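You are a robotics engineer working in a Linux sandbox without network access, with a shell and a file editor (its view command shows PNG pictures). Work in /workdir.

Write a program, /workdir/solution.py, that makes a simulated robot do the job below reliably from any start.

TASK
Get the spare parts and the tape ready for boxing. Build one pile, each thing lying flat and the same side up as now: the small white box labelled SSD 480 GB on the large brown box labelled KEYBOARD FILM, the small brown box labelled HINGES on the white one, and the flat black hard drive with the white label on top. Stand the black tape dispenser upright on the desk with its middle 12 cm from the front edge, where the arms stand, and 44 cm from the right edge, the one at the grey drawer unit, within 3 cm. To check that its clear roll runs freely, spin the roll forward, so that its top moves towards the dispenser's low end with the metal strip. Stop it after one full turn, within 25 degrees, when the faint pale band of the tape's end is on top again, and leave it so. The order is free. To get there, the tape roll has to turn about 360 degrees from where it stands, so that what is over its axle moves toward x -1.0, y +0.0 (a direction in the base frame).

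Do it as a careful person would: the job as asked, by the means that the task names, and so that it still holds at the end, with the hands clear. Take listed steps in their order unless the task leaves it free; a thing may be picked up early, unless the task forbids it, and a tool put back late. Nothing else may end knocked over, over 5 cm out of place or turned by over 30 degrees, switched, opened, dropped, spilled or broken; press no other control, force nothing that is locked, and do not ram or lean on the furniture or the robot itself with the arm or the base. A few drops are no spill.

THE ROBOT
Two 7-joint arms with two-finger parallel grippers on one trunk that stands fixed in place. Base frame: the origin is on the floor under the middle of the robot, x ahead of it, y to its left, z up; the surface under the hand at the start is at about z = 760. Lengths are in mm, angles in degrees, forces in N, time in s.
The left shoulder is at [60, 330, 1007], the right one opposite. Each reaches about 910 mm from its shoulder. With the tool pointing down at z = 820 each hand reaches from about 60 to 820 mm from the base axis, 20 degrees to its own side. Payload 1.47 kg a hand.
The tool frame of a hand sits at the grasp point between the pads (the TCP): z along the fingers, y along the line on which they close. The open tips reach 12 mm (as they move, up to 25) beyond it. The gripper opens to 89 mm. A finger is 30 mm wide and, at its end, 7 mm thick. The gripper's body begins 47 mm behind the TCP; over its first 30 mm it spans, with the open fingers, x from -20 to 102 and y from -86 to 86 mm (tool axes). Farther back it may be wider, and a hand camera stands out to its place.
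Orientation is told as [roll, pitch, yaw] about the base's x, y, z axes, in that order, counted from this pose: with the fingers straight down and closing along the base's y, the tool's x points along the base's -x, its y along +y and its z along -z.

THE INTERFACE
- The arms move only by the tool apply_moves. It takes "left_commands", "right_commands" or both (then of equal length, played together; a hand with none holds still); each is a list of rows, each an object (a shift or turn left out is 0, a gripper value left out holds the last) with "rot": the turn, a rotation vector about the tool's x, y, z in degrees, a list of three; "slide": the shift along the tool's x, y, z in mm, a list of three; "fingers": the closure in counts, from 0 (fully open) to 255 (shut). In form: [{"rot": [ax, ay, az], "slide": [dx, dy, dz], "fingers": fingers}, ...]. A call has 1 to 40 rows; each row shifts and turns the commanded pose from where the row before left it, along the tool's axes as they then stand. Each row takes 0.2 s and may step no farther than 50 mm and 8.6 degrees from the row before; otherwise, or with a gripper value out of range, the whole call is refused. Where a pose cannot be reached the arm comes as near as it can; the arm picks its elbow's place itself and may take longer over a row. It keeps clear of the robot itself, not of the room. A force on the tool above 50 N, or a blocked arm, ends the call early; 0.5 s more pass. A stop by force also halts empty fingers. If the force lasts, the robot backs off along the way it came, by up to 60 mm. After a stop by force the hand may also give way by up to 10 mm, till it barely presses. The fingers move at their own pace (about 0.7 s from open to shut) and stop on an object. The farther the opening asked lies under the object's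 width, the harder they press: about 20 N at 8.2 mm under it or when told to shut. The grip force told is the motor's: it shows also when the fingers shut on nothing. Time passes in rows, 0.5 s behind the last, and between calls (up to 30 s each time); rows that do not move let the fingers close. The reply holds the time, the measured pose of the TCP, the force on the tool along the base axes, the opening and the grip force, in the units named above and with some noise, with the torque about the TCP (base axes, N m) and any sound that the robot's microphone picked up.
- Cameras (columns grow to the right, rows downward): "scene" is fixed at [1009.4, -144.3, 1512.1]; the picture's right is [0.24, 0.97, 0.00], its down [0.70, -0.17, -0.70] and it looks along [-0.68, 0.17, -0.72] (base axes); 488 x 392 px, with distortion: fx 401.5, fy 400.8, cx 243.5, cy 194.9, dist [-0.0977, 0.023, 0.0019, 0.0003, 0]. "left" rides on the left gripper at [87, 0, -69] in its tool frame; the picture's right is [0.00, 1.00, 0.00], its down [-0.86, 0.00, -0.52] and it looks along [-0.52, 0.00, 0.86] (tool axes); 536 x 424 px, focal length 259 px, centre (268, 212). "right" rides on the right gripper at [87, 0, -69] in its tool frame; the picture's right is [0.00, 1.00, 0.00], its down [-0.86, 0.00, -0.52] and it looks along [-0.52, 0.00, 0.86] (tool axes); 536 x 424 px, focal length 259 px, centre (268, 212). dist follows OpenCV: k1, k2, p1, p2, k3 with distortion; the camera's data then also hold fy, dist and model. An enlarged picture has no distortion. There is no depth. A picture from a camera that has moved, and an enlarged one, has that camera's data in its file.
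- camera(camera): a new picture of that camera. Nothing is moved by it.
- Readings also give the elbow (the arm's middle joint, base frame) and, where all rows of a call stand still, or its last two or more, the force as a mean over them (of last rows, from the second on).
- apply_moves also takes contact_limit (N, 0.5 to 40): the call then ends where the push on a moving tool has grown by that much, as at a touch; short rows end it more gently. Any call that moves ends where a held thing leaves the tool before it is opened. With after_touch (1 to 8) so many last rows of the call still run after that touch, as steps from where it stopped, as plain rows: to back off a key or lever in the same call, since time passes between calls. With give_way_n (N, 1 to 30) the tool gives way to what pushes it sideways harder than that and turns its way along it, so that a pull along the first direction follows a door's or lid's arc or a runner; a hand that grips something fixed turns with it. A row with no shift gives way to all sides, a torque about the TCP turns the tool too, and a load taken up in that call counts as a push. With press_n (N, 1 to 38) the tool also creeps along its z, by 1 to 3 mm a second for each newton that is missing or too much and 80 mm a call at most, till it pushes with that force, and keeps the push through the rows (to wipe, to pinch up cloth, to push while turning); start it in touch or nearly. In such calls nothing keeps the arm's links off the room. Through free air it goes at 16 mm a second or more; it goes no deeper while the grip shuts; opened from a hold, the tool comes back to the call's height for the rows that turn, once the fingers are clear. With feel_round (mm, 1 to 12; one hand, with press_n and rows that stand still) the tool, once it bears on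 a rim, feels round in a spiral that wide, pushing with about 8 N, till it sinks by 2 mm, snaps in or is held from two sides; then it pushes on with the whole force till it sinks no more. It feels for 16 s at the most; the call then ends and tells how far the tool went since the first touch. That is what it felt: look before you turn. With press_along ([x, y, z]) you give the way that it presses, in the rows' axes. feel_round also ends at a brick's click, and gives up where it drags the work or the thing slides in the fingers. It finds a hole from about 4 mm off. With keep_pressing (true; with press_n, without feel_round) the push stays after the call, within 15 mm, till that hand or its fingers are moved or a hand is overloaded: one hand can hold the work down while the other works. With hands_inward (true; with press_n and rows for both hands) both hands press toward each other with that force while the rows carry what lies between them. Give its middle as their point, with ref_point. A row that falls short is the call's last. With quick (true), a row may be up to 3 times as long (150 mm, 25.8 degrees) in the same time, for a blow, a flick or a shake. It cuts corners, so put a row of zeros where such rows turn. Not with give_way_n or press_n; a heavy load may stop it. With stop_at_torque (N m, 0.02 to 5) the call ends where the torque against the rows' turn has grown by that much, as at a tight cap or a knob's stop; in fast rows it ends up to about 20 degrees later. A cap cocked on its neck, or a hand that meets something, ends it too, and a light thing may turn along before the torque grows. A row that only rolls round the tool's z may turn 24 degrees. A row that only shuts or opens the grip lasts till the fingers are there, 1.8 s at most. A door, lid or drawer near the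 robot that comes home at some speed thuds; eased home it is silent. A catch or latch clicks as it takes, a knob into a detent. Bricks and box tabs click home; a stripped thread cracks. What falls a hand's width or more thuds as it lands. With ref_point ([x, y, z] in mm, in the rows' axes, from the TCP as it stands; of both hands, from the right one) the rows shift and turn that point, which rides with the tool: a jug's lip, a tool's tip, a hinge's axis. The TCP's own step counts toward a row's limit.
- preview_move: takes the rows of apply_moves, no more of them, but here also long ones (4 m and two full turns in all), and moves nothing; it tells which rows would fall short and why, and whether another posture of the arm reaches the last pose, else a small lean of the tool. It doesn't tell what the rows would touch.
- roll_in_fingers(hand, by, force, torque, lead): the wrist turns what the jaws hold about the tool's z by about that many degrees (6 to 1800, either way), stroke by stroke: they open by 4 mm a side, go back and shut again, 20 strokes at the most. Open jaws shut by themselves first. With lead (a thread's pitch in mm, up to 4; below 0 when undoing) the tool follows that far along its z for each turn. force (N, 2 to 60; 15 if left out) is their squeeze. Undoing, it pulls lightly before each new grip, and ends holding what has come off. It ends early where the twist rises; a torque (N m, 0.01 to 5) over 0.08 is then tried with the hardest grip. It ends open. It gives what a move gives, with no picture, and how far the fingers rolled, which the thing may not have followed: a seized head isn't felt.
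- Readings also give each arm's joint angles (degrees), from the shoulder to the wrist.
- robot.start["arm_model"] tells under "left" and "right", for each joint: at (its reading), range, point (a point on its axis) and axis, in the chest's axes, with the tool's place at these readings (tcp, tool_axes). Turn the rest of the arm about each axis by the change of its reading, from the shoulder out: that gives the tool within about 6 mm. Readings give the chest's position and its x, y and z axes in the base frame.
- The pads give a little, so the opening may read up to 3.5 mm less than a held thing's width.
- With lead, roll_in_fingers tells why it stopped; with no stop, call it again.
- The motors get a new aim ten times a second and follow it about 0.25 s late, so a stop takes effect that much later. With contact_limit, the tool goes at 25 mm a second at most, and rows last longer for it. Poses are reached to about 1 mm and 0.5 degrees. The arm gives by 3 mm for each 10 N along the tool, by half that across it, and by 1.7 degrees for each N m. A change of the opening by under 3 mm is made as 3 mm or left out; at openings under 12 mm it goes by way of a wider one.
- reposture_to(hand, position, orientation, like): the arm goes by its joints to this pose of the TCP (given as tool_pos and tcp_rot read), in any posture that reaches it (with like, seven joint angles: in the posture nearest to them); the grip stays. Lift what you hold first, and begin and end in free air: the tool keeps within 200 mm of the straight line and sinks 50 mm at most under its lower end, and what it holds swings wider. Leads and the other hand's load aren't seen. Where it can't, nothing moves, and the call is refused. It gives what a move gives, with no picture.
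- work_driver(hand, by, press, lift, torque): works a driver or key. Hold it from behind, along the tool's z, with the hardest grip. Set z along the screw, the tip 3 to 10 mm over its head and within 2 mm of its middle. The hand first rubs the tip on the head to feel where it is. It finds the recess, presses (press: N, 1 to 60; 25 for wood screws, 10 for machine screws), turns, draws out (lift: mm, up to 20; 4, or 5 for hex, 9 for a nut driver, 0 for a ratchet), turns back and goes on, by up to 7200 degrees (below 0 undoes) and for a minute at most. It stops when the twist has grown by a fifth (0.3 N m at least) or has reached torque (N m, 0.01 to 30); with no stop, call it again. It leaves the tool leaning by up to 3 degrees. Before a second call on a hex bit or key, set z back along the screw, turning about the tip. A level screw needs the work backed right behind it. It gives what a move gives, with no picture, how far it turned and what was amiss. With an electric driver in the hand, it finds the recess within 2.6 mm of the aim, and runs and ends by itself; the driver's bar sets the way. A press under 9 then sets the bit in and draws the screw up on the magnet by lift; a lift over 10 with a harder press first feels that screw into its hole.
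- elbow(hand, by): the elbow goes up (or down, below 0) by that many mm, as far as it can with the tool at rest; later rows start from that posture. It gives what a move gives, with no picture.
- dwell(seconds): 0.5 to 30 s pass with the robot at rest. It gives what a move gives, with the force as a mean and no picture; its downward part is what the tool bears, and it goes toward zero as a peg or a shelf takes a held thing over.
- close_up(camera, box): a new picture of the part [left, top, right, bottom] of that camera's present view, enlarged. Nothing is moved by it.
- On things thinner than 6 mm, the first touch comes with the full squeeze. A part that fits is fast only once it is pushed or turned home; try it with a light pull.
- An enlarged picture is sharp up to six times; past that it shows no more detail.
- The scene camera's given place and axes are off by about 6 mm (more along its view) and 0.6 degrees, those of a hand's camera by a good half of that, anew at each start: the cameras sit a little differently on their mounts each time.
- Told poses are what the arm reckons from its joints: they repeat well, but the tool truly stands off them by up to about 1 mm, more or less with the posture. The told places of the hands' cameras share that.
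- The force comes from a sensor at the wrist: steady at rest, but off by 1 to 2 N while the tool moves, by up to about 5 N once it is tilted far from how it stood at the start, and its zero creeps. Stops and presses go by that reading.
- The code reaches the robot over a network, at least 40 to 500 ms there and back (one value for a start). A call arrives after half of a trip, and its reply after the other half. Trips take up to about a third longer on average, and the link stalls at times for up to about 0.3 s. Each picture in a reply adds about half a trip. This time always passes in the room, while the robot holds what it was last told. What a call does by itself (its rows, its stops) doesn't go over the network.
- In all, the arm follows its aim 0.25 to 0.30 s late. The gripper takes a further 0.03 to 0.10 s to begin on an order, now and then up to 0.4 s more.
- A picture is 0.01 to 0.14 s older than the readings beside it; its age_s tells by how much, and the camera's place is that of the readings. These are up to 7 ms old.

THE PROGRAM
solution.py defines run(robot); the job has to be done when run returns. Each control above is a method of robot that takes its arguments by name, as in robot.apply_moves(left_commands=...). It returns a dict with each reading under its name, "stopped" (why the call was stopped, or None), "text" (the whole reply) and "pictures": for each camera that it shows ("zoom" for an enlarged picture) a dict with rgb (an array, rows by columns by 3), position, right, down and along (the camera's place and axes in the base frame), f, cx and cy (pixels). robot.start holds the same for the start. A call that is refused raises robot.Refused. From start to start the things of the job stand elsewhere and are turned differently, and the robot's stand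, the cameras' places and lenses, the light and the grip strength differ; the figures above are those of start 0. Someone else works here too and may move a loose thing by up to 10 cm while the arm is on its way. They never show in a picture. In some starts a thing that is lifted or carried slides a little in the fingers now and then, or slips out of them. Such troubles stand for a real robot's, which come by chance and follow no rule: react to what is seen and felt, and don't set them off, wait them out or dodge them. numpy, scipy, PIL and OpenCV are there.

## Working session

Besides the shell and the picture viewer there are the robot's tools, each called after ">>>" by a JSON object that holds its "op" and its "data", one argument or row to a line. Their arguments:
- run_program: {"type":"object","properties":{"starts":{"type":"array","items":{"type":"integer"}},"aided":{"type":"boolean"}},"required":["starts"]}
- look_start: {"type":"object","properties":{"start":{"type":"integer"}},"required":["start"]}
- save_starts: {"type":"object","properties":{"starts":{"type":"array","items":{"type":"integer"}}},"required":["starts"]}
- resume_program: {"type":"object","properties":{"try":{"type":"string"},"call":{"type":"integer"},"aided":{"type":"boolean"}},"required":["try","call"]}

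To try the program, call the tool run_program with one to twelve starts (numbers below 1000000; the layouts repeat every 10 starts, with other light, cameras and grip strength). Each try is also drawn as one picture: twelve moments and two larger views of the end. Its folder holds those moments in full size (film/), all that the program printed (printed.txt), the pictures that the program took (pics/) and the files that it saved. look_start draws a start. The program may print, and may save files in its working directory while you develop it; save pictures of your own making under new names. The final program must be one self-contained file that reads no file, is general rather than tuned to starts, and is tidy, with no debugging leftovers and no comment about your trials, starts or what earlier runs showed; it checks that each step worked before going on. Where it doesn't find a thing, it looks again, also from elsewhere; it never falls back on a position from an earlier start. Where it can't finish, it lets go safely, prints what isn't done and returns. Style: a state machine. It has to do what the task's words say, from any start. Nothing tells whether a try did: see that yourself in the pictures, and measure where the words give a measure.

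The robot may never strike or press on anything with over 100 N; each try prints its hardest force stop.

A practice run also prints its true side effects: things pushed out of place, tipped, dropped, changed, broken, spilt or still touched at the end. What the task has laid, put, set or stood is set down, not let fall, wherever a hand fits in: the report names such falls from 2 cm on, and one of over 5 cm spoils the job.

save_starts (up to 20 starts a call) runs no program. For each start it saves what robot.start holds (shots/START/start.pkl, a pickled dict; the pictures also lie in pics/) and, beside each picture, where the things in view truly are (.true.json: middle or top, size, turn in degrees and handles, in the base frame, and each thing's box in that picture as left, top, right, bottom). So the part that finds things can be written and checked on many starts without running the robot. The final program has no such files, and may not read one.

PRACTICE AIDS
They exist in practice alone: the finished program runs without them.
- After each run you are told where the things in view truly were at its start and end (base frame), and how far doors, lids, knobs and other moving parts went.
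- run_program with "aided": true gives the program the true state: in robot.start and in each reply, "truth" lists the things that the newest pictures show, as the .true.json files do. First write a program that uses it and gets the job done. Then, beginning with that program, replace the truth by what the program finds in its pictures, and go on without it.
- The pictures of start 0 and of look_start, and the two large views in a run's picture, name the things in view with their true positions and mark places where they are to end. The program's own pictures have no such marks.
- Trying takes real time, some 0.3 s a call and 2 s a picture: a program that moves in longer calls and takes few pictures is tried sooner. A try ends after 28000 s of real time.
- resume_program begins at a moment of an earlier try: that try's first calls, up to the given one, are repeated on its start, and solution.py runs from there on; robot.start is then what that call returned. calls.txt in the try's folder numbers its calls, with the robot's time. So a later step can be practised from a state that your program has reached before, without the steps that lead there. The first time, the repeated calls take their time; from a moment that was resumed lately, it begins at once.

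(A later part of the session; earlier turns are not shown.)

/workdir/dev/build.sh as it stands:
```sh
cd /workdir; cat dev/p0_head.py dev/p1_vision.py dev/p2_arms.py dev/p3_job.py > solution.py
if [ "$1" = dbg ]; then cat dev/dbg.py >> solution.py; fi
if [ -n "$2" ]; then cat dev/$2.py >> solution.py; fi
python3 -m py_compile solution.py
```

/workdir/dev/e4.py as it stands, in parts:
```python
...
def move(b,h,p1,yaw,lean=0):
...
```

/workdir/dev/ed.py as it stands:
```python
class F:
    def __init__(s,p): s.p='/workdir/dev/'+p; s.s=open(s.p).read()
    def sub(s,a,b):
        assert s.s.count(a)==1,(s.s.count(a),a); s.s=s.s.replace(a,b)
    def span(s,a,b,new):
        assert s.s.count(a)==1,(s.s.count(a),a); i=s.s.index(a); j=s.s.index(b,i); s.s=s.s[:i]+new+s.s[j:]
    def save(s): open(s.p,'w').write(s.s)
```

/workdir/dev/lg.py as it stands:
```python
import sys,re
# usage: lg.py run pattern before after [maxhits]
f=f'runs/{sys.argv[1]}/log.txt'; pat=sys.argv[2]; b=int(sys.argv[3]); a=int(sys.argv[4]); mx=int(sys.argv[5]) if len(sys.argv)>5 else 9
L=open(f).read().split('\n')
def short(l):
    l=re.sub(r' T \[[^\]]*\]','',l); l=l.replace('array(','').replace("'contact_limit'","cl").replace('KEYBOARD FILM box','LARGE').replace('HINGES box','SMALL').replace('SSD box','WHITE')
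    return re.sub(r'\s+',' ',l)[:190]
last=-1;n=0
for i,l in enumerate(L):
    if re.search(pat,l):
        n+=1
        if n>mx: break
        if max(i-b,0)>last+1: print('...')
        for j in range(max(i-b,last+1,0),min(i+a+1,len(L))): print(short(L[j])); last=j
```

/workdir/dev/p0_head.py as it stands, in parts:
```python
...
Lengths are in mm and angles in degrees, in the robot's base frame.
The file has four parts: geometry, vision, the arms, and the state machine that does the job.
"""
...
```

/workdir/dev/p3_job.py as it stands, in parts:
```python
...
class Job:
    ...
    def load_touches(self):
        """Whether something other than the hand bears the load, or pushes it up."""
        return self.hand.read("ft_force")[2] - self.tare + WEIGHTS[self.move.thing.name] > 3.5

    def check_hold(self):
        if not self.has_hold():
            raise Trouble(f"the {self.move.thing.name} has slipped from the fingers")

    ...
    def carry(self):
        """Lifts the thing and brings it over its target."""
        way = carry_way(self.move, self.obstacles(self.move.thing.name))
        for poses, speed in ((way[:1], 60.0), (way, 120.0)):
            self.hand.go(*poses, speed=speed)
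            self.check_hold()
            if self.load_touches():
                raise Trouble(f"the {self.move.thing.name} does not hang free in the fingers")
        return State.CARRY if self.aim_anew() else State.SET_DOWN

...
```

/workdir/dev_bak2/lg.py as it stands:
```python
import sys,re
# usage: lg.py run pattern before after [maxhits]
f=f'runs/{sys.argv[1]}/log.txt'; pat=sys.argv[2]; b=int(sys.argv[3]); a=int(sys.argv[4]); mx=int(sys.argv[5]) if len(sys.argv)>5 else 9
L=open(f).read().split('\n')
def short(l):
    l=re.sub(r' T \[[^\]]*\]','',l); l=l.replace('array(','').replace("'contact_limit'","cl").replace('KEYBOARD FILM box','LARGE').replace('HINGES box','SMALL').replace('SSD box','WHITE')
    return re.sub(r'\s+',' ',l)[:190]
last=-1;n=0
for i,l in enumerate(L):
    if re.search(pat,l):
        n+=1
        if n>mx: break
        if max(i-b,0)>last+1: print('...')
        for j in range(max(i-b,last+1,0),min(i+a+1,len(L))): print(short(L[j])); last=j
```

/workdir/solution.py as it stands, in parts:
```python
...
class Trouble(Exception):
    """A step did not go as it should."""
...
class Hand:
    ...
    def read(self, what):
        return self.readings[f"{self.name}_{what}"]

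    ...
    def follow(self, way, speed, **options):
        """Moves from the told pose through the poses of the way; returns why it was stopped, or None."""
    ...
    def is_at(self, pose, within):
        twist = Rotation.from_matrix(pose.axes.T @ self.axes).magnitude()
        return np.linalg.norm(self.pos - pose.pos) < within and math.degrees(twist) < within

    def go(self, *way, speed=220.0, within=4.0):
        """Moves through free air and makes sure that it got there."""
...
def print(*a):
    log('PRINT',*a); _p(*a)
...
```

>>> {"op": "run_program", "data": {
  "starts": [90,91,92,93,95,97],
  "aided": true
}}

```text
start 90: the program ran to its end; ended at 309 s after 226 calls; force stops 0; side effects: none; picture: runs/022_start90/film.png
truly, at the start (base frame, mm): tape roll middle [598.0, -176.0, 828.0], turned to -0.0 degrees (shut 0.0, open 360.0); spares box middle [431.0, 209.0, 771.0], turned -176.0 degrees; spares box middle [443.0, -1.0, 782.0], turned -170.0 degrees; spares box middle [499.0, 322.0, 780.0], turned 166.0 degrees; hard drive middle [423.0, -326.0, 764.0], turned 79.0 degrees; tape dispenser middle [586.0, -176.0, 810.0], turned -90.0 degrees; bare desk edge top [475.0, -40.0, 760.0], turned -90.0 degrees; opened laptop middle [717.0, -543.0, 769.0], turned -100.0 degrees; screw tray middle [813.0, 210.0, 776.0], turned -109.0 degrees; laptop fan middle [699.0, -448.0, 772.0], turned to -0.0 degrees (shut 0.0, open 360.0); microfibre cloth middle [718.0, 518.0, 763.0], its own corners [[629.0, 600.0, 763.0], [636.0, 434.0, 763.0], [802.0, 438.0, 763.0], [796.0, 604.0, 763.0]], 100% lying open; laptop lid middle [839.0, -565.0, 866.0], turned to 108.5 degrees (shut 0.0, open 130.0); touchpad bracket middle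 [748.0, 2.0, 762.0], turned -94.0 degrees; cartridge fuse middle [826.0, 406.0, 763.0], turned -101.0 degrees; yellow warning plate middle [850.0, 192.0, 765.0], turned -132.0 degrees
truly, at the end (base frame, mm): tape roll middle [482.0, -297.0, 828.0], turned to 362.5 degrees (shut 0.0, open 360.0); spares box middle [442.0, -2.0, 816.0], turned -170.0 degrees; spares box middle [443.0, -1.0, 782.0], turned -170.0 degrees; spares box middle [442.0, -3.0, 847.0], turned -170.0 degrees; hard drive middle [443.0, -4.0, 871.0], turned 100.0 degrees; tape dispenser middle [470.0, -297.0, 810.0], turned -90.0 degrees; bare desk edge top [475.0, -40.0, 760.0], turned -90.0 degrees; laptop fan middle [699.0, -448.0, 772.0], turned to -0.0 degrees (shut 0.0, open 360.0); opened laptop middle [717.0, -543.0, 769.0], turned -100.0 degrees; microfibre cloth middle [718.0, 518.0, 763.0], its own corners [[629.0, 600.0, 763.0], [636.0, 434.0, 763.0], [802.0, 438.0, 763.0], [796.0, 604.0, 763.0]], 100% lying open
truly, parts that move: tape roll turns from 0 (shut) to 360 (open) degrees: -0 at the start, -0.5 to 362.5 on the way, 362.5 at the end; laptop fan turns from 0 (shut) to 360 (open) degrees: -0 at the start, -0 to -0 on the way, -0 at the end; laptop lid turns from 0 (shut) to 130 (open) degrees: 108.5 at the start, 108.5 to 108.5 on the way, 108.5 at the end; second tower drawer slides from 0 (shut) to 95 (open) mm: 56 at the start, 56 to 56 on the way, 56 at the end
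The pile has been moved; following it.
The pile has been moved; following it.
The pile has been moved; following it.
The job is done.

start 91: the program ran to its end; ended at 321 s after 229 calls; force stops 0; side effects: none; picture: runs/022_start91/film.png
truly, at the start (base frame, mm): tape roll middle [577.0, -178.0, 828.0], turned to -0.0 degrees (shut 0.0, open 360.0); spares box middle [534.0, 331.0, 771.0], turned -159.0 degrees; spares box middle [593.0, -30.0, 782.0], turned 10.0 degrees; spares box middle [402.0, 328.0, 780.0], turned -74.0 degrees; hard drive middle [393.0, -190.0, 764.0], turned -120.0 degrees; tape dispenser middle [565.0, -178.0, 810.0], turned -90.0 degrees; bare desk edge top [475.0, -40.0, 760.0], turned -90.0 degrees
truly, at the end (base frame, mm): tape roll middle [497.0, -287.0, 828.0], turned to 362.9 degrees (shut 0.0, open 360.0); spares box middle [594.0, -30.0, 816.0], turned -170.0 degrees; spares box middle [593.0, -30.0, 782.0], turned 10.0 degrees; spares box middle [594.0, -29.0, 847.0], turned 11.0 degrees; hard drive middle [594.0, -30.0, 871.0], turned -80.0 degrees; tape dispenser middle [485.0, -287.0, 810.0], turned -87.0 degrees; bare desk edge top [475.0, -40.0, 760.0], turned -90.0 degrees; laptop fan middle [699.0, -448.0, 772.0], turned to -0.0 degrees (shut 0.0, open 360.0); opened laptop middle [717.0, -543.0, 769.0], turned -100.0 degrees; microfibre cloth middle [718.0, 518.0, 763.0], its own corners [[629.0, 600.0, 763.0], [636.0, 434.0, 763.0], [802.0, 438.0, 763.0], [796.0, 604.0, 763.0]], 100% lying open
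truly, parts that move: tape roll turns from 0 (shut) to 360 (open) degrees: -0 at the start, -0.8 to 362.9 on the way, 362.9 at the end; laptop fan turns from 0 (shut) to 360 (open) degrees: -0 at the start, -0 to -0 on the way, -0 at the end; laptop lid turns from 0 (shut) to 130 (open) degrees: 108.5 at the start, 108.5 to 108.5 on the way, 108.5 at the end; fourth tower drawer slides from 0 (shut) to 95 (open) mm: 0 at the start, 0 to 0 on the way, 0 at the end; top tower drawer slides from 0 (shut) to 95 (open) mm: 0 at the start, 0 to 0 on the way, 0 at the end
The pile has been moved; following it.
The pile has been moved; following it.
The pile has been moved; following it.
CARRY: the right hand fell short of its aim
The job is done.

start 92: the program ran to its end; ended at 405 s after 224 calls; force stops 0; side effects: none; picture: runs/022_start92/film.png
truly, at the start (base frame, mm): tape roll middle [616.0, -265.0, 828.0], turned to -0.0 degrees (shut 0.0, open 360.0); spares box middle [499.0, 329.0, 771.0], turned 27.0 degrees; spares box middle [584.0, -2.0, 782.0], turned -88.0 degrees; spares box middle [448.0, 82.0, 780.0], turned 111.0 degrees; hard drive middle [404.0, -213.0, 764.0], turned 47.0 degrees; tape dispenser middle [604.0, -265.0, 810.0], turned -90.0 degrees; bare desk edge top [475.0, -90.0, 760.0], turned -90.0 degrees
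truly, at the end (base frame, mm): tape roll middle [483.0, -347.0, 828.0], turned to 360.0 degrees (shut 0.0, open 360.0); spares box middle [584.0, -2.0, 816.0], turned 92.0 degrees; spares box middle [584.0, -2.0, 782.0], turned -88.0 degrees; spares box middle [584.0, -2.0, 847.0], turned 91.0 degrees; hard drive middle [581.0, -1.0, 871.0], turned 1.0 degrees; tape dispenser middle [471.0, -347.0, 810.0], turned -90.0 degrees; bare desk edge top [475.0, -90.0, 760.0], turned -90.0 degrees; laptop fan middle [699.0, -498.0, 772.0], turned to -0.0 degrees (shut 0.0, open 360.0); opened laptop middle [717.0, -593.0, 769.0], turned -100.0 degrees
truly, parts that move: tape roll turns from 0 (shut) to 360 (open) degrees: -0 at the start, -0.2 to 360 on the way, 360 at the end; laptop fan turns from 0 (shut) to 360 (open) degrees: -0 at the start, -0 to -0 on the way, -0 at the end; laptop lid turns from 0 (shut) to 130 (open) degrees: 108.5 at the start, 108.5 to 108.5 on the way, 108.5 at the end; top tower drawer slides from 0 (shut) to 95 (open) mm: 0 at the start, 0 to 0 on the way, 0 at the end; fourth tower drawer slides from 0 (shut) to 95 (open) mm: 0 at the start, 0 to 0 on the way, 0 at the end; second tower drawer slides from 0 (shut) to 95 (open) mm: 56 at the start, 56 to 56 on the way, 56 at the end
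The pile has been moved; following it.
The pile has been moved; following it.
The pile has been moved; following it.
The job is done.

start 93: the program ran to its end; ended at 405 s after 227 calls; force stops 0; side effects: none; picture: runs/022_start93/film.png
truly, at the start (base frame, mm): tape roll middle [616.0, -197.0, 828.0], turned to -0.0 degrees (shut 0.0, open 360.0); spares box middle [580.0, 377.0, 771.0], turned -53.0 degrees; spares box middle [597.0, 26.0, 782.0], turned 172.0 degrees; spares box middle [432.0, 144.0, 780.0], turned 98.0 degrees; hard drive middle [481.0, -191.0, 764.0], turned -15.0 degrees; tape dispenser middle [604.0, -197.0, 810.0], turned -90.0 degrees; bare desk edge top [525.0, -40.0, 760.0], turned -90.0 degrees; screw tray middle [863.0, 210.0, 776.0], turned -109.0 degrees
truly, at the end (base frame, mm): tape roll middle [533.0, -300.0, 828.0], turned to 360.3 degrees (shut 0.0, open 360.0); spares box middle [599.0, 26.0, 816.0], turned -6.0 degrees; spares box middle [597.0, 26.0, 782.0], turned 172.0 degrees; spares box middle [599.0, 26.0, 847.0], turned 174.0 degrees; hard drive middle [600.0, 27.0, 871.0], turned 83.0 degrees; tape dispenser middle [521.0, -300.0, 810.0], turned -90.0 degrees; bare desk edge top [525.0, -40.0, 760.0], turned -90.0 degrees
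truly, parts that move: tape roll turns from 0 (shut) to 360 (open) degrees: -0 at the start, -0.8 to 360.3 on the way, 360.3 at the end; laptop lid turns from 0 (shut) to 130 (open) degrees: 108.5 at the start, 108.5 to 108.5 on the way, 108.5 at the end; top tower drawer slides from 0 (shut) to 95 (open) mm: 0 at the start, 0 to 0 on the way, 0 at the end; laptop fan turns from 0 (shut) to 360 (open) degrees: -0 at the start, -0 to -0 on the way, -0 at the end
The pile has been moved; following it.
The pile has been moved; following it.
The pile has been moved; following it.
The job is done.

start 95: the program ran to its end; ended at 475 s after 257 calls; force stops 0; side effects: none; picture: runs/022_start95/film.png
truly, at the start (base frame, mm): tape roll middle [710.0, -157.0, 828.0], turned to -0.0 degrees (shut 0.0, open 360.0); spares box middle [522.0, 332.0, 771.0], turned 151.0 degrees; spares box middle [693.0, 28.0, 782.0], turned 67.0 degrees; spares box middle [519.0, 77.0, 780.0], turned -133.0 degrees; hard drive middle [550.0, -199.0, 764.0], turned 165.0 degrees; tape dispenser middle [698.0, -157.0, 810.0], turned -90.0 degrees; bare desk edge top [575.0, -40.0, 760.0], turned -90.0 degrees; screw tray middle [913.0, 210.0, 776.0], turned -109.0 degrees; touchpad bracket middle [848.0, 2.0, 762.0], turned -94.0 degrees; coin cell middle [941.0, 272.0, 766.0], turned -90.0 degrees; yellow warning plate middle [950.0, 192.0, 765.0], turned -132.0 degrees; microfibre cloth middle [818.0, 518.0, 763.0], its own corners [[729.0, 600.0, 763.0], [736.0, 434.0, 763.0], [902.0, 438.0, 763.0], [896.0, 604.0, 763.0]], 100% lying open
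truly, at the end (base frame, mm): tape roll middle [582.0, -299.0, 828.0], turned to 361.9 degrees (shut 0.0, open 360.0); spares box middle [695.0, 29.0, 816.0], turned 157.0 degrees; spares box middle [693.0, 28.0, 782.0], turned 67.0 degrees; spares box middle [695.0, 29.0, 847.0], turned 157.0 degrees; hard drive middle [698.0, 28.0, 871.0], turned -113.0 degrees; tape dispenser middle [570.0, -299.0, 810.0], turned -90.0 degrees; bare desk edge top [575.0, -40.0, 760.0], turned -90.0 degrees
truly, parts that move: tape roll turns from 0 (shut) to 360 (open) degrees: -0 at the start, -0.9 to 361.9 on the way, 361.9 at the end; laptop fan turns from 0 (shut) to 360 (open) degrees: -0 at the start, -0 to -0 on the way, -0 at the end; laptop lid turns from 0 (shut) to 130 (open) degrees: 108.5 at the start, 108.5 to 108.5 on the way, 108.5 at the end; bottom tower drawer slides from 0 (shut) to 95 (open) mm: 0 at the start, 0 to 0 on the way, 0 at the end; fourth tower drawer slides from 0 (shut) to 95 (open) mm: 0 at the start, 0 to 0 on the way, 0 at the end; top tower drawer slides from 0 (shut) to 95 (open) mm: 0 at the start, 0 to 0 on the way, 0 at the end; second tower drawer slides from 0 (shut) to 95 (open) mm: 56 at the start, 56 to 56 on the way, 56 at the end
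The pile has been moved; following it.
The pile has been moved; following it.
The pile has been moved; following it.
CARRY: the pile is now out of this grip's reach
The job is done.

start 97: the program ran to its end; ended at 425 s after 276 calls; force stops 0; side effects: none; picture: runs/022_start97/film.png
truly, at the start (base frame, mm): tape roll middle [605.0, -186.0, 828.0], turned to -0.0 degrees (shut 0.0, open 360.0); spares box middle [515.0, 426.0, 771.0], turned 54.0 degrees; spares box middle [588.0, 119.0, 782.0], turned -19.0 degrees; spares box middle [402.0, 122.0, 780.0], turned 30.0 degrees; hard drive middle [456.0, -137.0, 764.0], turned -17.0 degrees; tape dispenser middle [593.0, -186.0, 810.0], turned -90.0 degrees; bare desk edge top [475.0, 10.0, 760.0], turned -90.0 degrees; opened laptop middle [717.0, -493.0, 769.0], turned -100.0 degrees; laptop fan middle [699.0, -398.0, 772.0], turned to -0.0 degrees (shut 0.0, open 360.0); laptop lid middle [839.0, -515.0, 866.0], turned to 108.5 degrees (shut 0.0, open 130.0)
truly, at the end (base frame, mm): tape roll middle [484.0, -251.0, 828.0], turned to 363.0 degrees (shut 0.0, open 360.0); spares box middle [587.0, 115.0, 816.0], turned -19.0 degrees; spares box middle [588.0, 118.0, 782.0], turned -19.0 degrees; spares box middle [589.0, 115.0, 847.0], turned -19.0 degrees; hard drive middle [589.0, 110.0, 871.0], turned -110.0 degrees; tape dispenser middle [472.0, -251.0, 810.0], turned -90.0 degrees; bare desk edge top [475.0, 10.0, 760.0], turned -90.0 degrees; opened laptop middle [717.0, -493.0, 769.0], turned -100.0 degrees; laptop fan middle [699.0, -398.0, 772.0], turned to -0.0 degrees (shut 0.0, open 360.0)
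truly, parts that move: tape roll turns from 0 (shut) to 360 (open) degrees: -0 at the start, -0.3 to 363 on the way, 363 at the end; laptop fan turns from 0 (shut) to 360 (open) degrees: -0 at the start, -0 to -0 on the way, -0 at the end; laptop lid turns from 0 (shut) to 130 (open) degrees: 108.5 at the start, 108.5 to 108.5 on the way, 108.5 at the end; top tower drawer slides from 0 (shut) to 95 (open) mm: 0 at the start, 0 to 0 on the way, 0 at the end; fourth tower drawer slides from 0 (shut) to 95 (open) mm: 0 at the start, 0 to 0 on the way, 0 at the end; third tower drawer slides from 0 (shut) to 95 (open) mm: 0 at the start, 0 to 0 on the way, 0 at the end
The SSD box or a thing near it is not where it was; planning anew.
The pile has been moved; following it.
The pile has been moved; following it.
CARRY: the right hand was stopped: stopped in row 6 (right hand): the held thing left the tool; the commanded pose is now the measured one
The pile has been moved; following it.
CARRY: the tape dispenser does not hang free in the fingers
The job is done.
```

```bash
cd /workdir && python3 dev/lg.py 022_start91 "fell short" 7 6 1 | cut -c1-200; python3 dev/lg.py 022_start97 "hang free" 6 8 1 | cut -c1-200; grep -h "TRUE moved tape" runs/0*_start*/log.txt | sed 's/array//g' | awk -F', ' '{t=$NF; gsub(/\)/,"",t); if (t+0>2) print}' | cut -c1-140 | head -20
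```

```text
...
STATE carry t 200.6
 TRUE moved tape dispenser ([ 565., -178., 810.]), 0.0, 0) -> ([ 565., -178., 835.]), 0.0, 0)
 mv r 5 t 202.3 [565.5, -177.3, 857.5] [-0.2, -0.1, -179.9] F [0.3, 0.1, -7.3] gap 74.0 27.9 q [ 2 19 16 112 -6 50 21] 
 TRUE moved tape dispenser ([ 565., -178., 835.]), 0.0, 0) -> ([ 488., -291., 815.]), 5.0, 8)
 mv r 9 t 204.8 [476.1, -295.0, 865.0] [-0.3, 0.9, -179.7] F [3.5, 4.1, 2.6] gap 75.1 27.8 q [ -7 -2 12 138 1 43 4] 
 mv r 1 t 205.6 [476.0, -294.6, 864.8] [-0.1, 1.1, -179.6] F [3.9, 7.9, 13.2] gap 75.1 28.6 q [ -7 -2 12 138 1 43 4] 
 mv r 1 t 206.5 [475.8, -293.6, 863.5] [-0.4, 0.6, -179.4] F [6.2, 12.8, 20.3] gap 75.5 28.2 q [ -7 -2 12 137 1 44 4] 
PRINT CARRY: the right hand fell short of its aim
STATE recover t 206.5
 TRUE moved tape dispenser ([ 488., -290., 814.]), 5.0, 7) -> ([ 487., -291., 816.]), 4.0, 5)
 mv r 40 {cl: 3.0} t 207.6 [475.9, -293.5, 861.6] [-0.4, 0.4, -179.1] F [0.2, 0.0, -7.4] gap 75.5 27.9 q [ -7 -1 12 137 1 43 3] stopped in row 3 (right hand): the force on the tool changed b
 TRUE moved tape dispenser ([ 487., -291., 816.]), 4.0, 5) -> ([ 485., -287., 810.]), 3.0, 0)
 mv r 1 0 t 208.7 [476.3, -293.7, 862.5] [-0.4, 0.5, -179.1] F [0.2, 0.2, -0.1] gap 88.8 0.1 q [ -7 -1 12 137 1 44 3] 
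 mv r 5 t 210.4 [475.8, -293.7, 893.2] [-0.4, 0.5, -179.1] F [0.2, 0.2, -0.3] gap 88.8 0.1 q [ -7 -5 11 135 2 49 3] 
...
STATE grasp t 273.7
 mv r 15 {cl: 4.0} t 277.4 [593.2, -186.8, 831.7] [0.1, -0.1, 179.9] F [0.1, 0.0, 0.5] gap 88.7 0.1 q [ 14 25 1 107 -1 48 16] 
 mv r 1 77 t 278.7 [592.9, -186.3, 832.5] [-0.4, 0.0, -180.0] F [-1.7, 1.0, 0.8] gap 73.9 27.9 q [ 14 25 1 108 0 48 15] 
STATE carry t 278.7
 mv r 5 t 280.6 [595.4, -186.6, 861.2] [-0.1, 0.3, 179.8] F [0.3, -2.8, 2.2] gap 74.5 4.3 q [ 14 22 1 106 0 52 16] 
 mv r 1 t 281.4 [595.3, -186.6, 861.0] [-0.1, 0.3, -180.0] F [2.0, -1.0, 8.3] gap 73.9 28.1 q [ 14 22 1 106 0 52 15] 
PRINT CARRY: the tape dispenser does not hang free in the fingers
STATE recover t 281.4
 mv r 40 {cl: 3.0} t 282.2 [595.1, -186.2, 861.0] [-0.1, 0.4, -179.9] F [0.0, -0.6, -0.2] gap 73.9 27.7 q [ 14 22 1 106 0 51 15] stopped in row 1 (right hand): the force on the tool changed 
 mv r 1 0 t 283.6 [595.0, -186.4, 861.0] [-0.2, 0.4, -179.9] F [0.0, -0.1, 0.2] gap 88.7 0.0 q [ 14 22 1 106 0 51 15] 
 mv r 5 t 285.2 [595.6, -186.8, 893.7] [-0.2, 0.4, -179.9] F [0.0, -0.1, 0.2] gap 88.7 0.0 q [ 14 20 1 104 0 56 15] 
 mv r 1 0 t 286.1 [595.6, -186.8, 893.4] [-0.1, 0.4, -179.9] F [0.0, -0.2, 0.3] gap 88.7 0.1 q [ 14 20 1 104 0 56 15] 
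 mv r 5 t 287.8 [595.4, -186.8, 965.0] [-0.1, 0.4, -179.9] F [0.0, -0.2, 0.3] gap 88.7 0.1 q [14 16 1 97 0 66 15] 
 mv r 1 0 t 288.7 [595.5, -186.7, 965.5] [-0.1, 0.4, -179.9] F [-0.1, -0.1, 0.3] gap 88.7 0.0 q [14 16 1 97 0 66 15] 
STATE check_place t 288.7
      TRUE moved tape dispenser (([ 604., -198.,  843.]), 0.0, 0) -> (([ 563., -276.,  814.]), 10.0, 6)
      TRUE moved tape dispenser (([ 565., -178.,  835.]), 0.0, 0) -> (([ 488., -291.,  815.]), 5.0, 8)
      TRUE moved tape dispenser (([ 488., -290.,  814.]), 5.0, 7) -> (([ 487., -291.,  816.]), 4.0, 5)
```

```bash
cd /workdir && python3 - <<'E'
import sys; sys.path.insert(0,'dev')
from ed import F
f=F('p3_job.py')
f.sub('''            self.hand.go(*poses, speed=speed)
            self.check_hold()
            if self.load_touches():
                raise Trouble(f"the {self.move.thing.name} does not hang free in the fingers")
''','''            stopped = self.hand.follow(poses, speed)
            self.check_hold()
            if stopped or self.load_touches():
                raise Trouble(f"the {self.move.thing.name} does not hang free in the fingers")
        if not self.hand.is_at(way[-1], 4.0):
            self.hand.go(way[-1], speed=60.0)
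''')
f.save()
f=F('p0_head.py')
f.sub("The file has four parts: geometry, vision, the arms, and the state machine that does the job.","The file has five parts: geometry, vision, the arms, planning, and the state machine that does the job.")
f.save()
E
sh dev/build.sh && python3 - <<'E'
import ast,re,collections
src=open('/workdir/solution.py').read(); t=ast.parse(src)
names=collections.Counter(re.findall(r'[A-Za-z_]\w*',src))
defs=set()
for n in ast.walk(t):
    if isinstance(n,(ast.FunctionDef,ast.ClassDef)): defs.add(n.name)
    if isinstance(n,ast.Name) and isinstance(n.ctx,ast.Store): defs.add(n.id)
    if isinstance(n,ast.Attribute) and isinstance(n.ctx,ast.Store): defs.add(n.attr)
    if isinstance(n,(ast.Import,ast.ImportFrom)): defs|={a.asname or a.name for a in n.names}
print('used once:',[d for d in defs if names[d]<2])
for fn in ast.walk(t):
    if isinstance(fn,ast.FunctionDef):
        st={n.id for n in ast.walk(fn) if isinstance(n,ast.Name) and isinstance(n.ctx,ast.Store)}|{a.arg for a in fn.args.args}
        ld={n.id for n in ast.walk(fn) if isinstance(n,ast.Name) and isinstance(n.ctx,ast.Load)}
        u=st-ld-{'_','self'}
        if u: print(fn.name,u)
print(len(src.splitlines()), max(map(len,src.splitlines())))
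print([l for l in src.splitlines() if re.search(r'truth|start \d|trial|pickle|open\(|debug',l,re.I)])
E
```

```text
used once: ['survey', 'inspect', 'set_down', 'feel_desk', 'grasp', 'seek_band', 'approach', 'drag_clear', 'recover', 'check_place', 'carry', 'stroke_roll', 'choose', 'read_roll']
1648 120
['FLAT_TRIALS, TUMBLED_TRIALS = lattice(*[(-1, 1, 13)] * 3), lattice(*[(-1, 1, 3)] * 6)', '    trials = FLAT_TRIALS if thing.flat else TUMBLED_TRIALS', '        places = np.clip(2 * (span * slopes @ trials.T + reach), 0, contrast.shape[1] - 1.001)', '        best = trials[(weights @ values - 1e-2 * np.abs(trials).sum(1)).argmax()]']
```

```bash
cd /workdir && cat dev/build.sh && sh dev/build.sh && wc -l solution.py && python3 -c "import ast;ast.parse(open('solution.py').read());print('ok')" && ls runs | tail -5
```

```text
cd /workdir; cat dev/p0_head.py dev/p1_vision.py dev/p2_arms.py dev/p3_job.py > solution.py
if [ "$1" = dbg ]; then cat dev/dbg.py >> solution.py; fi
if [ -n "$2" ]; then cat dev/$2.py >> solution.py; fi
python3 -m py_compile solution.py
1648 solution.py
ok
022_start91
022_start92
022_start93
022_start95
022_start97
```

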